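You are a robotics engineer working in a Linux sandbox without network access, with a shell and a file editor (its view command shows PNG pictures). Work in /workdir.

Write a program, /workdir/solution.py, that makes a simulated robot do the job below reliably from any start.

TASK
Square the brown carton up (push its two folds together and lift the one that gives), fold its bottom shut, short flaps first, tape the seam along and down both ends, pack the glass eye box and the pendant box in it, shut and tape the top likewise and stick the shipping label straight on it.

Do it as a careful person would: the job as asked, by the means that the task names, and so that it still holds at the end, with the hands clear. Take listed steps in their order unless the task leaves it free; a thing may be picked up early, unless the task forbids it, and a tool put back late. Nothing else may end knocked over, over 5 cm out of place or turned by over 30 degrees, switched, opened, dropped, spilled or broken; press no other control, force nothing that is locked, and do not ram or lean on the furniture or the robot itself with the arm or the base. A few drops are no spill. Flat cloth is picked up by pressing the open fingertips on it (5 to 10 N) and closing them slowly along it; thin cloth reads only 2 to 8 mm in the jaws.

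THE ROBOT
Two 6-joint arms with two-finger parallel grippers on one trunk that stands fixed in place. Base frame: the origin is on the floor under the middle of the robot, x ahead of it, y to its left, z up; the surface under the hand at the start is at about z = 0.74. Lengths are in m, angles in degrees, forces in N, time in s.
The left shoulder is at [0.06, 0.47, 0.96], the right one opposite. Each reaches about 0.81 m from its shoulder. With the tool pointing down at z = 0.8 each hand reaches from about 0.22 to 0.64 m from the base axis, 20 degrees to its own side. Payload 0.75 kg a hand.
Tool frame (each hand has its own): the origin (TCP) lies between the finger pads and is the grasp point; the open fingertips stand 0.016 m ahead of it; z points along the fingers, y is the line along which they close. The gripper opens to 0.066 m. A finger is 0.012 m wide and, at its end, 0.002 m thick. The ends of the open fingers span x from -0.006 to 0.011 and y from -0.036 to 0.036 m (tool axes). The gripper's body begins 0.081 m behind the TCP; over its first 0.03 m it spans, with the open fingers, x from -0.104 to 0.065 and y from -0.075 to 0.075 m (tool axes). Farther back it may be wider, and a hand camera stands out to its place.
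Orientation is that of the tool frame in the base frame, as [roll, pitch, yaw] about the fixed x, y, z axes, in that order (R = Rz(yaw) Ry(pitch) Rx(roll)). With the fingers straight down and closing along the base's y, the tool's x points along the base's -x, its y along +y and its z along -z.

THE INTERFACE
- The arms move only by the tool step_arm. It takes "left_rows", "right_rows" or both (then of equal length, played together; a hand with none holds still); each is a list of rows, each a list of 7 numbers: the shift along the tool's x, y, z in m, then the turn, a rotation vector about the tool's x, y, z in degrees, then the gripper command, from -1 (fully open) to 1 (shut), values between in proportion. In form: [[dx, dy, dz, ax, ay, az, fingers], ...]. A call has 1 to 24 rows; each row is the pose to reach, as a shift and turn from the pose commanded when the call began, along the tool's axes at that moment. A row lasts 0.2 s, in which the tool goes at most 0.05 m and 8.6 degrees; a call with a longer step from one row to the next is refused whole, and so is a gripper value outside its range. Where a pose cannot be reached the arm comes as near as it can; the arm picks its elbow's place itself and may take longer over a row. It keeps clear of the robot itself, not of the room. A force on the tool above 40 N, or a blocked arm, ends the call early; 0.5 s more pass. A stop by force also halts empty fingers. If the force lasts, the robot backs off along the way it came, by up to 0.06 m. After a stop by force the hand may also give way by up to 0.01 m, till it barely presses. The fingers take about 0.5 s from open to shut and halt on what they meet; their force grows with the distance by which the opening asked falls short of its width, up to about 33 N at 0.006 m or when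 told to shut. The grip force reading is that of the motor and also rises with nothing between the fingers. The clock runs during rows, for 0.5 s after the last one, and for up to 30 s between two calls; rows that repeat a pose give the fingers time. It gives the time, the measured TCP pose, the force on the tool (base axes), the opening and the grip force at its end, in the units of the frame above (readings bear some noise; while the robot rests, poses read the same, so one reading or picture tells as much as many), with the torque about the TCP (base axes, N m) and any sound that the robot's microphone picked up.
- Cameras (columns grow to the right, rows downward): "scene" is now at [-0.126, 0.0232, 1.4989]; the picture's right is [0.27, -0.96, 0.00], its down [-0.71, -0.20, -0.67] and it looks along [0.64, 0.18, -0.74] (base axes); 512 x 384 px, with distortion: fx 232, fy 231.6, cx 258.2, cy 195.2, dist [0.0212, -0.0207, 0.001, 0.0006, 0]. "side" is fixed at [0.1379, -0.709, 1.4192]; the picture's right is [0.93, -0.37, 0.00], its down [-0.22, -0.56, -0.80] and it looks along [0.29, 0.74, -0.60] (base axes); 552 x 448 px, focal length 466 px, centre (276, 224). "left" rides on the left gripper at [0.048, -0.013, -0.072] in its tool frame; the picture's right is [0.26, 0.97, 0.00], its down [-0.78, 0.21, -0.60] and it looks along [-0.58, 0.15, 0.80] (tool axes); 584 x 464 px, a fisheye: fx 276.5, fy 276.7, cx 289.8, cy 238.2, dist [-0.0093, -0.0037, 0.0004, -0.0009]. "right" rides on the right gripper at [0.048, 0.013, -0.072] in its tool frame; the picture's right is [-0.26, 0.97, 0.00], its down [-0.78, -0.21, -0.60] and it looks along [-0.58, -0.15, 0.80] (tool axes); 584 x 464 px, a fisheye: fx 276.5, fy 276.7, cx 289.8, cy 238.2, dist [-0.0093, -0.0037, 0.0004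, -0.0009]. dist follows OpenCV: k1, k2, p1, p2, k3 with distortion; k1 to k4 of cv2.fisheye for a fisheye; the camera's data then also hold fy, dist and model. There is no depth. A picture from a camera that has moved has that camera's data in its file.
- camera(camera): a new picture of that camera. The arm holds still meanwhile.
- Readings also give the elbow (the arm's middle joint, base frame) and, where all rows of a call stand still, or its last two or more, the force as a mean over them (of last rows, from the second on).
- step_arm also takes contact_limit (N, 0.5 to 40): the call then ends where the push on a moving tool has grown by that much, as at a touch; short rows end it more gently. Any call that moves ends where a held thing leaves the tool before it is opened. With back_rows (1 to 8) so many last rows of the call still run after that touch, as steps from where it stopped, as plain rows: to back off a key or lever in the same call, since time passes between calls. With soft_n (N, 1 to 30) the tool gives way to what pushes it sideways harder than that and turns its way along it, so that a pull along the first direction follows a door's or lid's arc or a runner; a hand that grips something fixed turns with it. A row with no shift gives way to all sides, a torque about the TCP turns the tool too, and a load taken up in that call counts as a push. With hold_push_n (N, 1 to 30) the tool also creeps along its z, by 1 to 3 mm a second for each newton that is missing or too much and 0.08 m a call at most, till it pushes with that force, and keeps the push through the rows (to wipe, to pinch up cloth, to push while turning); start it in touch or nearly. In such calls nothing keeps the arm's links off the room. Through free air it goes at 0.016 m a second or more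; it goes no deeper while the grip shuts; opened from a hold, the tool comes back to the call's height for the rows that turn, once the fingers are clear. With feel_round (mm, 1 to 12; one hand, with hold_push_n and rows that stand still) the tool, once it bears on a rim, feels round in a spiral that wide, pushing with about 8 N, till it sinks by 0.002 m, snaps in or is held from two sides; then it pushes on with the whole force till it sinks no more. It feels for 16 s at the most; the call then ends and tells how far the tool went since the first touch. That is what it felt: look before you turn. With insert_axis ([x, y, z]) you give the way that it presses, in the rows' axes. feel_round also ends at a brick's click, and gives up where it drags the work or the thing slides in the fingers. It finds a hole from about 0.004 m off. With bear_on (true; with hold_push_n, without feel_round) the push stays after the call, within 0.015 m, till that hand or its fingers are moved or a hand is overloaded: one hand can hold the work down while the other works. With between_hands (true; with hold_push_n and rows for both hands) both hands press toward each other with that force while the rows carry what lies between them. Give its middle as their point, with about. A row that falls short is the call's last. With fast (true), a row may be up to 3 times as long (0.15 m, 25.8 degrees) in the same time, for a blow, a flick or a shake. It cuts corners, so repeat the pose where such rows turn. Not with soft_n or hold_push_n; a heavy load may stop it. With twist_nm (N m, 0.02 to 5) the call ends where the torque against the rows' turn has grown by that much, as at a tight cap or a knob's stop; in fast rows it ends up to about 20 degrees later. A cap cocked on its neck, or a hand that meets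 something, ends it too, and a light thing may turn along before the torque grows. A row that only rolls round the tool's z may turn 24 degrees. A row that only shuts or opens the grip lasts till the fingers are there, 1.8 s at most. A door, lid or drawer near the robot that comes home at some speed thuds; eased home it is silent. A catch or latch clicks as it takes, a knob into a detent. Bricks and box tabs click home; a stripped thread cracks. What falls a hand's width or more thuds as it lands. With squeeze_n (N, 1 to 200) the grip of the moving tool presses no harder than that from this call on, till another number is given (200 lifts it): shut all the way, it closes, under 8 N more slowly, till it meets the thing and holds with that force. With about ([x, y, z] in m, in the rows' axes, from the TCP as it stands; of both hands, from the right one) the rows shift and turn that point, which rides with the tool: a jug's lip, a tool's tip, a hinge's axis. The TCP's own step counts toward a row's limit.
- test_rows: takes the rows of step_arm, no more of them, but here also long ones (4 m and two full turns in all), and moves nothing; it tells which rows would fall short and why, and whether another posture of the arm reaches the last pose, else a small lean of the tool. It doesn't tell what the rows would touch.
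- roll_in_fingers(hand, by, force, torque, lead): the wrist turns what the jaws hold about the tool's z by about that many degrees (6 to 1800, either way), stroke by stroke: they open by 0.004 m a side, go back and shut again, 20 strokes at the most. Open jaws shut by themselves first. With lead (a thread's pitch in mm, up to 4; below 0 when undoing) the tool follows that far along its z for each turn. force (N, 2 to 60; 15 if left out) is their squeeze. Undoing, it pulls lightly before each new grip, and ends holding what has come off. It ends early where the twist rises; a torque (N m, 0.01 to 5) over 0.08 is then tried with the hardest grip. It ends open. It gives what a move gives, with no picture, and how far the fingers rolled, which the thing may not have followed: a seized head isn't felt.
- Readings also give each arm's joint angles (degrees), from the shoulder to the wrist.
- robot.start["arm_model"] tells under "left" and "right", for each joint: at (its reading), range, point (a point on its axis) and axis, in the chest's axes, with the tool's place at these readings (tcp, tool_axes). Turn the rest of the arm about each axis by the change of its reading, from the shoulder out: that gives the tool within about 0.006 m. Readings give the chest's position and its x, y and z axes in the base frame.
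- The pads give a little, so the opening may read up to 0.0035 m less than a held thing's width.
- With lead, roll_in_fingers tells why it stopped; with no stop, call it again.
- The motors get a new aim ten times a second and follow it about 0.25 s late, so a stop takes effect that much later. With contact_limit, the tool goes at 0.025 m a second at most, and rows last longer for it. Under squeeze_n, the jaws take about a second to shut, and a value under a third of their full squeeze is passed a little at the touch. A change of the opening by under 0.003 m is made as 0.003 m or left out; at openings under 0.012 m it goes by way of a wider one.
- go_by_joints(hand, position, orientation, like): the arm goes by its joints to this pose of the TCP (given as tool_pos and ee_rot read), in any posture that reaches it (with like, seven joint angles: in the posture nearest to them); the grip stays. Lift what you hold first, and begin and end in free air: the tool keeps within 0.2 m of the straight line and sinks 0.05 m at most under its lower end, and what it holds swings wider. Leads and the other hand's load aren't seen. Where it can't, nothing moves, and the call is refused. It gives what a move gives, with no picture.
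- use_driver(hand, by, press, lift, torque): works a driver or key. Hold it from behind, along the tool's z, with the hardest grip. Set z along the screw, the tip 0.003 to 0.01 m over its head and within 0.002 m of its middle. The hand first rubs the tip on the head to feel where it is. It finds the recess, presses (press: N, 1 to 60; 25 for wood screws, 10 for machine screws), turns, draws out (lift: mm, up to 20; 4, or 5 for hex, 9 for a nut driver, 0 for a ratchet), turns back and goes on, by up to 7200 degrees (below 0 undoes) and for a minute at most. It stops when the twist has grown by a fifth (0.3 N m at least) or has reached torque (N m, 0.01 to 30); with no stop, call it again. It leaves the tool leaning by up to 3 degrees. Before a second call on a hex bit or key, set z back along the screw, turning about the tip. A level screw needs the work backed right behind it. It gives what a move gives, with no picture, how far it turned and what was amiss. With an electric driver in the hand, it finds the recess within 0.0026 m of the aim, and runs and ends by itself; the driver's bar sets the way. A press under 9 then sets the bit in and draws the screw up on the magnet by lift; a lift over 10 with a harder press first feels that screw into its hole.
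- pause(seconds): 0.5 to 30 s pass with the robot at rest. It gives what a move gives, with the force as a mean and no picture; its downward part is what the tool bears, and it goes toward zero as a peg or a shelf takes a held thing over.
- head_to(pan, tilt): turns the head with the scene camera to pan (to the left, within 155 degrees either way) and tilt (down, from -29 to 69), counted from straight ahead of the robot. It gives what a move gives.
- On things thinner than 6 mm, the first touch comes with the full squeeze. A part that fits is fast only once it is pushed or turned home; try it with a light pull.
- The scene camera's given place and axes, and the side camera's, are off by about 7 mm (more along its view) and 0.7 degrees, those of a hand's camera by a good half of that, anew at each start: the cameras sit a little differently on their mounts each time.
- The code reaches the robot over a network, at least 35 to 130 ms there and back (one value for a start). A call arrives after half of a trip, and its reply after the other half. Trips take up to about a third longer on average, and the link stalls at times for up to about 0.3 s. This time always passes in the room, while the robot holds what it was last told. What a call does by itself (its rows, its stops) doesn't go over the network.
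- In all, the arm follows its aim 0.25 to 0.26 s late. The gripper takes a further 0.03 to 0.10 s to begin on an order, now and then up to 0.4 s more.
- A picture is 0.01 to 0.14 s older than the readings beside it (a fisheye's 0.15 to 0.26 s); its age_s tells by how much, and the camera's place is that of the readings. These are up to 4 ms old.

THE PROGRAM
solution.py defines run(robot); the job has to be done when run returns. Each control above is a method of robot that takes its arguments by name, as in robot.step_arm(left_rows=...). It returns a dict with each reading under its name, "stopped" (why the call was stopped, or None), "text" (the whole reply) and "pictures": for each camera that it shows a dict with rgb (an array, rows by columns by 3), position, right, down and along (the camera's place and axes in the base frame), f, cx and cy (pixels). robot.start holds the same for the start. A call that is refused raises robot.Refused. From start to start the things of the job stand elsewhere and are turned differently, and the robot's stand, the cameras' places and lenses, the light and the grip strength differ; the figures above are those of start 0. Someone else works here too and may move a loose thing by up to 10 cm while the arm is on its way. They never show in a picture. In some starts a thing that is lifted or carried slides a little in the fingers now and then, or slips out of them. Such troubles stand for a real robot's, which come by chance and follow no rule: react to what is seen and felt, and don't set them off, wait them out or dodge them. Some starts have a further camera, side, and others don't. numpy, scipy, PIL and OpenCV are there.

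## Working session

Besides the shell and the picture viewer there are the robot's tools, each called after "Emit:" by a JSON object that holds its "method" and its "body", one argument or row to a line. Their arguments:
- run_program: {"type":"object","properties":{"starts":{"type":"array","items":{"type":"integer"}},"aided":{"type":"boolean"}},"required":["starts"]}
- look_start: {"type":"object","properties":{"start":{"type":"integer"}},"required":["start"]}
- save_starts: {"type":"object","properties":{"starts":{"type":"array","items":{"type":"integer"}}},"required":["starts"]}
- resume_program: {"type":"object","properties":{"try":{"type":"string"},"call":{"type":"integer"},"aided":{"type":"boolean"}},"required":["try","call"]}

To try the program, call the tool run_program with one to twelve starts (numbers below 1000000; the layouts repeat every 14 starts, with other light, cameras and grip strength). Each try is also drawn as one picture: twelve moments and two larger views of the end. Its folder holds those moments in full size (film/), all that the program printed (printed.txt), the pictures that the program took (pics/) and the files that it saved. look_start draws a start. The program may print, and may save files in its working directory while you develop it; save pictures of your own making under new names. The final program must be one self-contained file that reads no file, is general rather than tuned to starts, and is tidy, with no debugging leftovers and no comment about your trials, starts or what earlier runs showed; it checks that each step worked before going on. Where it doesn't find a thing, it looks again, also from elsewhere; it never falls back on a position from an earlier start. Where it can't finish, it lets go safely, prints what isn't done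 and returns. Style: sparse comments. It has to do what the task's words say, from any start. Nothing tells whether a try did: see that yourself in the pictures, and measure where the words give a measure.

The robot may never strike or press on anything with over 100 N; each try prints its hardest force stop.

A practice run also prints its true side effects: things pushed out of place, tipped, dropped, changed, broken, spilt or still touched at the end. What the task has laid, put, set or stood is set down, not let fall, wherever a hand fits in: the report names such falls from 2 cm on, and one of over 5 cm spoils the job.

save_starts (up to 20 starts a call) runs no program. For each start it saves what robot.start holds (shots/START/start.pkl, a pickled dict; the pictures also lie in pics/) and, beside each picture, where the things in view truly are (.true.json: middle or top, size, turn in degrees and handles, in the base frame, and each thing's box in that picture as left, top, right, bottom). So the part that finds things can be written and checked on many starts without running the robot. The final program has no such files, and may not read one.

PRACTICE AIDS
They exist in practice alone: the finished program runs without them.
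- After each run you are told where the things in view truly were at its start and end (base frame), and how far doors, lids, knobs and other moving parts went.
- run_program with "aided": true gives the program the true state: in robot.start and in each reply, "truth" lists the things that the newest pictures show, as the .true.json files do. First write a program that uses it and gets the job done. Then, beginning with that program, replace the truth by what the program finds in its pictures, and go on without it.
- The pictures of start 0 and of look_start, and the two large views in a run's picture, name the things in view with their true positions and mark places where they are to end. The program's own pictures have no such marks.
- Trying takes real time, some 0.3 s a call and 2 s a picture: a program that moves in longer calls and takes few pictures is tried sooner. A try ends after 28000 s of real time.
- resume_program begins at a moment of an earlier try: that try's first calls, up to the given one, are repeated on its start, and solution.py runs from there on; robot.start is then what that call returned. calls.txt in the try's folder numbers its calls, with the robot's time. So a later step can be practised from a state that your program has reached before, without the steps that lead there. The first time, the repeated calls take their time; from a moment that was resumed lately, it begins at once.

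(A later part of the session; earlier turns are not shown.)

View /workdir/tmp/m.png

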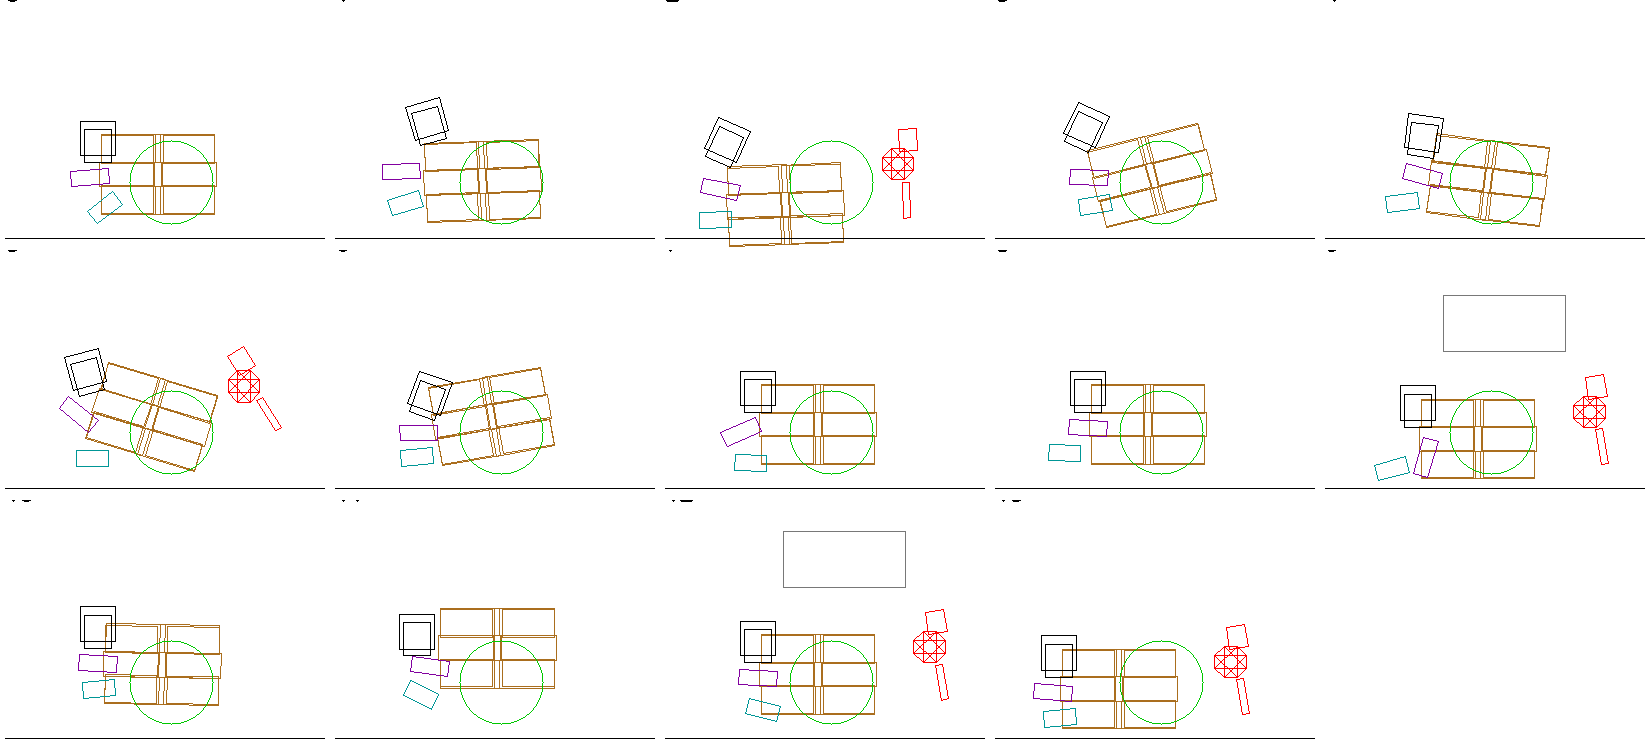

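```bash
cd /workdir; ls; ls src; wc -l src/*.py; cat src/a_geo.py
```

```text
dev
lg
pics
runs
shots
solution.py
src
start0
tmp
a_geo.py
b_rig.py
c_things.py
dry.py
e_job.py
mk.py
sub.py
x1.py
xh.py
z_dev.py
  155 src/a_geo.py
  203 src/b_rig.py
  126 src/c_things.py
   61 src/dry.py
  523 src/e_job.py
   12 src/mk.py
    4 src/sub.py
    4 src/x1.py
   10 src/xh.py
  124 src/z_dev.py
 1222 total
"""Squares up a flat carton, shuts and tapes its bottom, packs it, shuts and tapes its top and labels it."""
from contextlib import suppress
from dataclasses import dataclass, field, replace

import cv2
import numpy as np
from scipy import ndimage
from scipy.optimize import least_squares
from scipy.spatial.transform import Rotation

X, Y, Z = np.eye(3)
SIDE = {'left': 1.0, 'right': -1.0}
TABLE = 0.74
OPEN, SHUT = -1.0, 1.0


class Trouble(Exception):
    """A step did not work."""


# ---------------------------------------------------------------- geometry

def unit(v):
    return np.asarray(v, float) / np.linalg.norm(v)


def turn(vector):
    return Rotation.from_rotvec(vector, degrees=True).as_matrix()


def rot(axis, angle):
    x, y, z = unit(axis)
    k = np.array([[0, -z, y], [z, 0, -x], [-y, x, 0]])
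    return np.eye(3) + sin(angle) * k + (1 - cos(angle)) * k @ k


def rotvec(R):
    return Rotation.from_matrix(R).as_rotvec(degrees=True)


def sin(angle):
    return np.sin(np.radians(angle))


def cos(angle):
    return np.cos(np.radians(angle))


def heading(v):
    return np.degrees(np.arctan2(v[1], v[0]))


def wrap(angle, period=360, around=0):
    return (angle - around + period / 2) % period - period / 2 + around


def mix(a, b, t):
    return np.asarray(a) * (1 - t) + np.asarray(b) * t


def frame(z, y):
    z = unit(z)
    y = unit(y - z * (y @ z))
    return np.c_[np.cross(y, z), y, z]


def tool(az, tilt, roll=0):
    """Fingers down, then swung by tilt toward the heading az."""
    return rot(Z, az) @ rot(Y, 180 - tilt) @ rot(Z, roll)


TIP = np.array([0.0025, 0, 0.016])


def by_tip(point, R, grip=None):
    return point - R @ TIP, R, grip


def jaws(width):
    return 1 - width / 0.033


# ---------------------------------------------------------------- the arms

LIMITS = np.array([[-175, 175], [-104, 70], [2, 178], [-175, 175], [-105, 126], [-175, 175.0]])
UPPER_ARM, FOREARM, HAND, WRIST_REACH = np.array([0.05955, 0, 0.3]), 0.3, 0.1997, 0.599


def shoulder(hand):
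    return np.array([0.06, 0.47 * SIDE[hand], 0.96])


def forward(hand, q):
    """Tool position and orientation, elbow and wrist at the joint angles q."""
    s = -SIDE[hand]
    upper = rot(Z, s * q[0]) @ rot(Y, q[1])
    fore = upper @ rot(Y, q[2])
    R = fore @ rot(Z, s * q[3]) @ rot(Y, q[4]) @ rot(Z, s * q[5])
    elbow = shoulder(hand) + upper @ UPPER_ARM
    wrist = elbow + FOREARM * fore[:, 2]
    return wrist + HAND * R[:, 2], R, elbow, wrist


def inverse(hand, p, R, wrist_up=False):
    """Joint angles for a tool pose, or None out of reach."""
    s = -SIDE[hand]
    w = p - HAND * R[:, 2] - shoulder(hand)
    a, crank = np.linalg.norm(UPPER_ARM), np.arctan2(UPPER_ARM[0], UPPER_ARM[2])
    c = (w @ w - a * a - FOREARM ** 2) / (2 * a * FOREARM)
    if abs(c) > 1:
        return None
    bend = np.arccos(c)
    lift = np.arctan2(np.hypot(w[0], w[1]), w[2]) - np.arctan2(FOREARM * np.sin(bend), a + FOREARM * c) - crank
    az = np.arctan2(w[1], w[0])
    M = (rot(Z, np.degrees(az)) @ rot(Y, np.degrees(lift + bend + crank))).T @ R
    k = -1 if wrist_up else 1
    return np.degrees([s * az, lift, bend + crank, s * np.arctan2(k * M[1, 2], k * M[0, 2]),
                       k * np.arccos(np.clip(M[2, 2], -1, 1)), s * np.arctan2(k * M[2, 1], -k * M[2, 0])])


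def lean_into_reach(hand, p, R, most=12):
    """Swings the tool a little toward the line from the shoulder where the wrist would be out of reach."""
    way = p - shoulder(hand)
    length = np.linalg.norm(way)
    allowed = np.arccos(np.clip((length ** 2 + HAND ** 2 - WRIST_REACH ** 2) / (2 * length * HAND), -1, 1))
    excess = np.degrees(np.arccos(np.clip(way @ R[:, 2] / length, -1, 1)) - allowed)
    return R if excess <= 0 else rot(np.cross(R[:, 2], way), min(excess, most)) @ R


def joint_margin(q):
    return -99 if q is None else min((q - LIMITS[:, 0]).min(), (LIMITS[:, 1] - q).min(), abs(q[4]) - 2)


def box_points(low, high, gap):
    grid = [np.linspace(a, b, int(np.ceil((b - a) / gap)) + 1) for a, b in zip(low, high)]
    P = np.stack(np.meshgrid(*grid), -1).reshape(-1, 3)
    return P[(np.isclose(P, low) | np.isclose(P, high)).any(1)]


def box_distance(P, centre, R, size):
    d = np.abs((P - centre) @ R) - np.asarray(size) / 2
    return np.linalg.norm(np.maximum(d, 0), axis=-1) + np.minimum(d.max(-1), 0)


# Rail, motor, the two cameras and the wrist, in tool millimetres.
HAND_PARTS = [((-28, -75, -94), (25, 75, -67)), ((-38, -30, -132), (15, 30, -94)), ((-125, -25, -130), (-60, 25, -85)),
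              ((40, -28, -88), (65, 28, -66)), ((-22, -22, -200), (22, 22, -132))]
HAND_BODY = np.vstack([box_points(low, high, 20) for low, high in HAND_PARTS]) / 1000


def hand_points(p, R, grip):
    fingers = [(x, side * (16.5 * (1 - grip) + y), 16 - 61 * t) for t in np.linspace(0, 1, 6) for side in (-1, 1)
               for x in np.linspace(-3.5 - 23.5 * t, 8.5 + 21.5 * t, 3) for y in (0, 2 + 25 * t)]
    return p + np.vstack([HAND_BODY, np.array(fingers) / 1000]) @ R.T
```

```bash
cd /workdir; cat src/b_rig.py
```

```text
class Arm:
    """One arm: its calibration, the pose aimed at and the command that stands for it."""

    def __init__(self, name):
        self.name = name
        self.cal = np.zeros(15)  # joint offsets, camera turn, camera shift and shoulder shift, in degrees and mm
        self.slack = np.zeros(6)
        self.grip = OPEN
        self.wrist_up = False
        self.sent_is_exact = False

    def read(self, reply):
        key = self.name + '_'
        self.q = np.delete(reply[key + 'joint angles'], 2)
        R = Rotation.from_euler('xyz', reply[key + 'ee_rot'], degrees=True).as_matrix()
        self.reading = np.array(reply[key + 'tool_pos']), R
        self.width = reply[key + 'width']
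        self.force = np.array(reply[key + 'ft_force'])

    def true_pose(self):
        p, R = forward(self.name, self.q + self.cal[:6])[:2]
        p0, R0 = forward(self.name, self.q)[:2]
        return self.reading[0] + p - p0 + self.cal[12:] / 1000, R @ R0.T @ self.reading[1]

    def tip(self):
        p, R = self.true_pose()
        return p + R @ TIP

    def aim_here(self):
        self.p, self.R = self.true_pose()
        self.sent, self.sent_is_exact = self.reading, False

    def joints(self, p, R):
        q = inverse(self.name, p - self.cal[12:] / 1000, R, self.wrist_up)
        return None if q is None else q - self.cal[:6]

    def pose(self, q):
        p, R = forward(self.name, q + self.cal[:6])[:2]
        return p + self.cal[12:] / 1000, R

    def commands(self, path):
        """Leads each pose by what the joints will lose to their weight and friction."""
        last, slack, out = self.joints(self.p, self.R), self.slack, []
        for p, R, grip in path:
            q = self.joints(p, R)
            if joint_margin(q) < 0:
                raise Trouble(f'the {self.name} hand cannot reach {np.round(p, 3)}')
            if last is not None:
                slack = np.clip(slack + (q - last) / 0.15, -1, 1)
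            last = q
            tcp, _, elbow, wrist = forward(self.name, q)
            load = sum(w * np.hypot(*(a - shoulder(self.name))[:2]) for w, a in ((8.8, elbow), (8.8, wrist), (4.9, tcp)))
            lead = slack * [0.18, 0.23 + 0.06 * load, 0.52, 0.27, 0.27, 0.2] - [0, 0.15 + 0.1 * load, 0.5, 0, 0, 0]
            out.append((*forward(self.name, q + lead)[:2], grip, slack))
        return out

    def give(self, p, force):
        """How far past p the hand must be sent to push there with this force."""
        around = np.cross(Z, p - shoulder(self.name))
        return around * (around @ force) / 125 + force / 2500

    def complete(self, p=None, R=None, grip=None):
        p = self.p if p is None else np.array(p, float)
        R = lean_into_reach(self.name, p - self.cal[12:] / 1000, self.R if R is None else R)
        return p, R, self.grip if grip is None else grip


class Rig:
    """Moves the arms in true base coordinates."""

    def __init__(self, robot):
        self.robot = robot
        self.arms = {name: Arm(name) for name in SIDE}
        self.left, self.right = self.arms['left'], self.arms['right']
        self.heard = ''
        self.take(robot.start)
        for arm in self.arms.values():
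            arm.aim_here()

    def take(self, reply):
        for arm in self.arms.values():
            arm.read(reply)
        self.heard += ' '.join(line for line in reply['text'].split('\n') if line.startswith('heard'))
        return reply

    def pause(self, seconds):
        self.take(self.robot.pause(seconds=seconds))

    def by_joints(self, arm, command, like):
        angles = Rotation.from_matrix(command[1]).as_euler('xyz', degrees=True)
        self.take(self.robot.go_by_joints(hand=arm.name, position=list(command[0]), orientation=list(angles),
                                          like=list(np.insert(like, 2, 0))))
        arm.sent, arm.sent_is_exact = command, True

    def resync(self, hand):
        """After a stop the command is known only roughly; a move by joints sets it anew."""
        arm = self.arms[hand]
        if not arm.sent_is_exact:
            with suppress(self.robot.Refused):
                self.by_joints(arm, arm.sent, arm.q)

    def bend_wrist(self, hand, up):
        """Takes the wrist through its straight pose, which only a move by joints can do."""
        arm = self.arms[hand]
        if arm.wrist_up != up:
            q = np.array([25, -15, 115, 0, 16 if up else -16, 0.0])
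            self.travel(**{hand: arm.pose(q)})
            q[4] *= -1
            self.by_joints(arm, forward(hand, q)[:2], q)
            arm.wrist_up, (arm.p, arm.R) = up, arm.pose(q)

    def play(self, paths, **options):
        """Runs lists of (position, orientation, grip), one for each hand that moves."""
        count = max(map(len, paths.values()))
        paths = {h: [self.arms[h].complete(*pose) for pose in path + path[-1:] * (count - len(path))]
                 for h, path in paths.items()}
        plans = {h: self.arms[h].commands(path) for h, path in paths.items()}
        self.heard = ''
        for first in range(0, count, 24):
            last, rows = min(first + 24, count), {}
            for h, plan in plans.items():
                p0, R0 = self.arms[h].sent
                rows[h + '_rows'] = [[*(R0.T @ (p - p0)), *rotvec(R0.T @ R), float(g)] for p, R, g, _ in plan[first:last]]
            why = self.take(self.robot.step_arm(**rows, **options))['stopped']
            for h, plan in plans.items():
                arm = self.arms[h]
                arm.p, arm.R, arm.grip = paths[h][last - 1]
                arm.sent, arm.slack = plan[last - 1][:2], plan[last - 1][3]
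                if why:
                    arm.aim_here()
            if why:
                raise Trouble(why)

    def line(self, step=0.032, swing=6, hold=0, options=None, **targets):
        """Straight moves of one or both hands; parts of a target that are None stay as they are."""
        ends = {h: self.arms[h].complete(*target) for h, target in targets.items()}
        turns = {h: rotvec(R @ self.arms[h].R.T) for h, (_, R, _) in ends.items()}
        count = 1 + int(max(max(np.linalg.norm(ends[h][0] - self.arms[h].p) / step, np.linalg.norm(turns[h]) / swing)
                            for h in ends))
        times = [*np.arange(1, count + 1) / count, *[1] * hold]
        self.play({h: [(mix(self.arms[h].p, p, t), turn(turns[h] * t) @ self.arms[h].R, grip) for t in times]
                   for h, (p, _, grip) in ends.items()}, **(options or {}))

    def move(self, hand, pose, step=0.032, swing=6, hold=0, **options):
        self.line(step, swing, hold, options, **{hand: pose})

    def shift(self, hand, by, **more):
        self.move(hand, (self.arms[hand].p + by,), **more)

    def grip(self, hold=3, **grips):
        self.line(hold=hold, **{hand: (None, None, grip) for hand, grip in grips.items()})

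    def follow(self, hand, path):
        self.move(hand, path[0])
        self.play({hand: path[1:]})

    def settle(self, hand, pose, within=0.002, **more):
        """Moves there and then takes up what error is left."""
        self.move(hand, pose, **more)
        for _ in range(3):
            error = pose[0] - self.arms[hand].true_pose()[0]
            if np.linalg.norm(error) < within:
                break
            self.shift(hand, 0.8 * error)

    def touch_down(self, hand, within=0.024):
        """Lowers the hand in small steps till it no longer follows; returns the tool's height."""
        arm = self.arms[hand]
        for _ in range(int(within / 0.003)):
            before = arm.tip()[2]
            self.shift(hand, -0.003 * Z)
            if before - arm.tip()[2] < 0.0012 and arm.true_pose()[0][2] - arm.p[2] > 0.002:
                return arm.true_pose()[0][2]
        raise Trouble(f'the {hand} hand found nothing to touch')

    def press(self, hand, pose, depth=0.009):
        """Goes down onto a surface and sinks the aim this far below it, about a newton a millimetre."""
        arm = self.arms[hand]
        self.move(hand, pose, step=0.01)
        for _ in range(2):
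            missing = depth - (arm.true_pose()[0][2] - arm.p[2])
            if abs(missing) > 0.0015:
                self.shift(hand, -missing * Z)

    def travel(self, pace=1.0, **targets):
        """Long moves through free air, with the joints turning evenly."""
        ways, count = {}, 1
        for h, target in targets.items():
            self.resync(h)
            arm = self.arms[h]
            p, R, grip = arm.complete(*target)
            start, end = arm.joints(arm.p, arm.R), arm.joints(p, R)
            if joint_margin(end) < 0:
                raise Trouble(f'the {h} hand cannot reach {np.round(p, 3)}')
            ways[h] = arm.q if start is None else start, end, grip
            poses = [arm.pose(mix(*ways[h][:2], t)) for t in np.linspace(0, 1, 11)]
            for a, b in zip(poses, poses[1:]):
                rows = max(np.linalg.norm(a[0] - b[0]) / 0.035, np.linalg.norm(rotvec(a[1].T @ b[1])) / 6.5)
                count = max(count, 1 + int(max(10 * rows, np.abs(end - ways[h][0]).max() / 9) / pace))
        self.play({h: [(*self.arms[h].pose(mix(start, end, i / count)), grip) for i in range(1, count + 1)]
                   for h, (start, end, grip) in ways.items()})
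```

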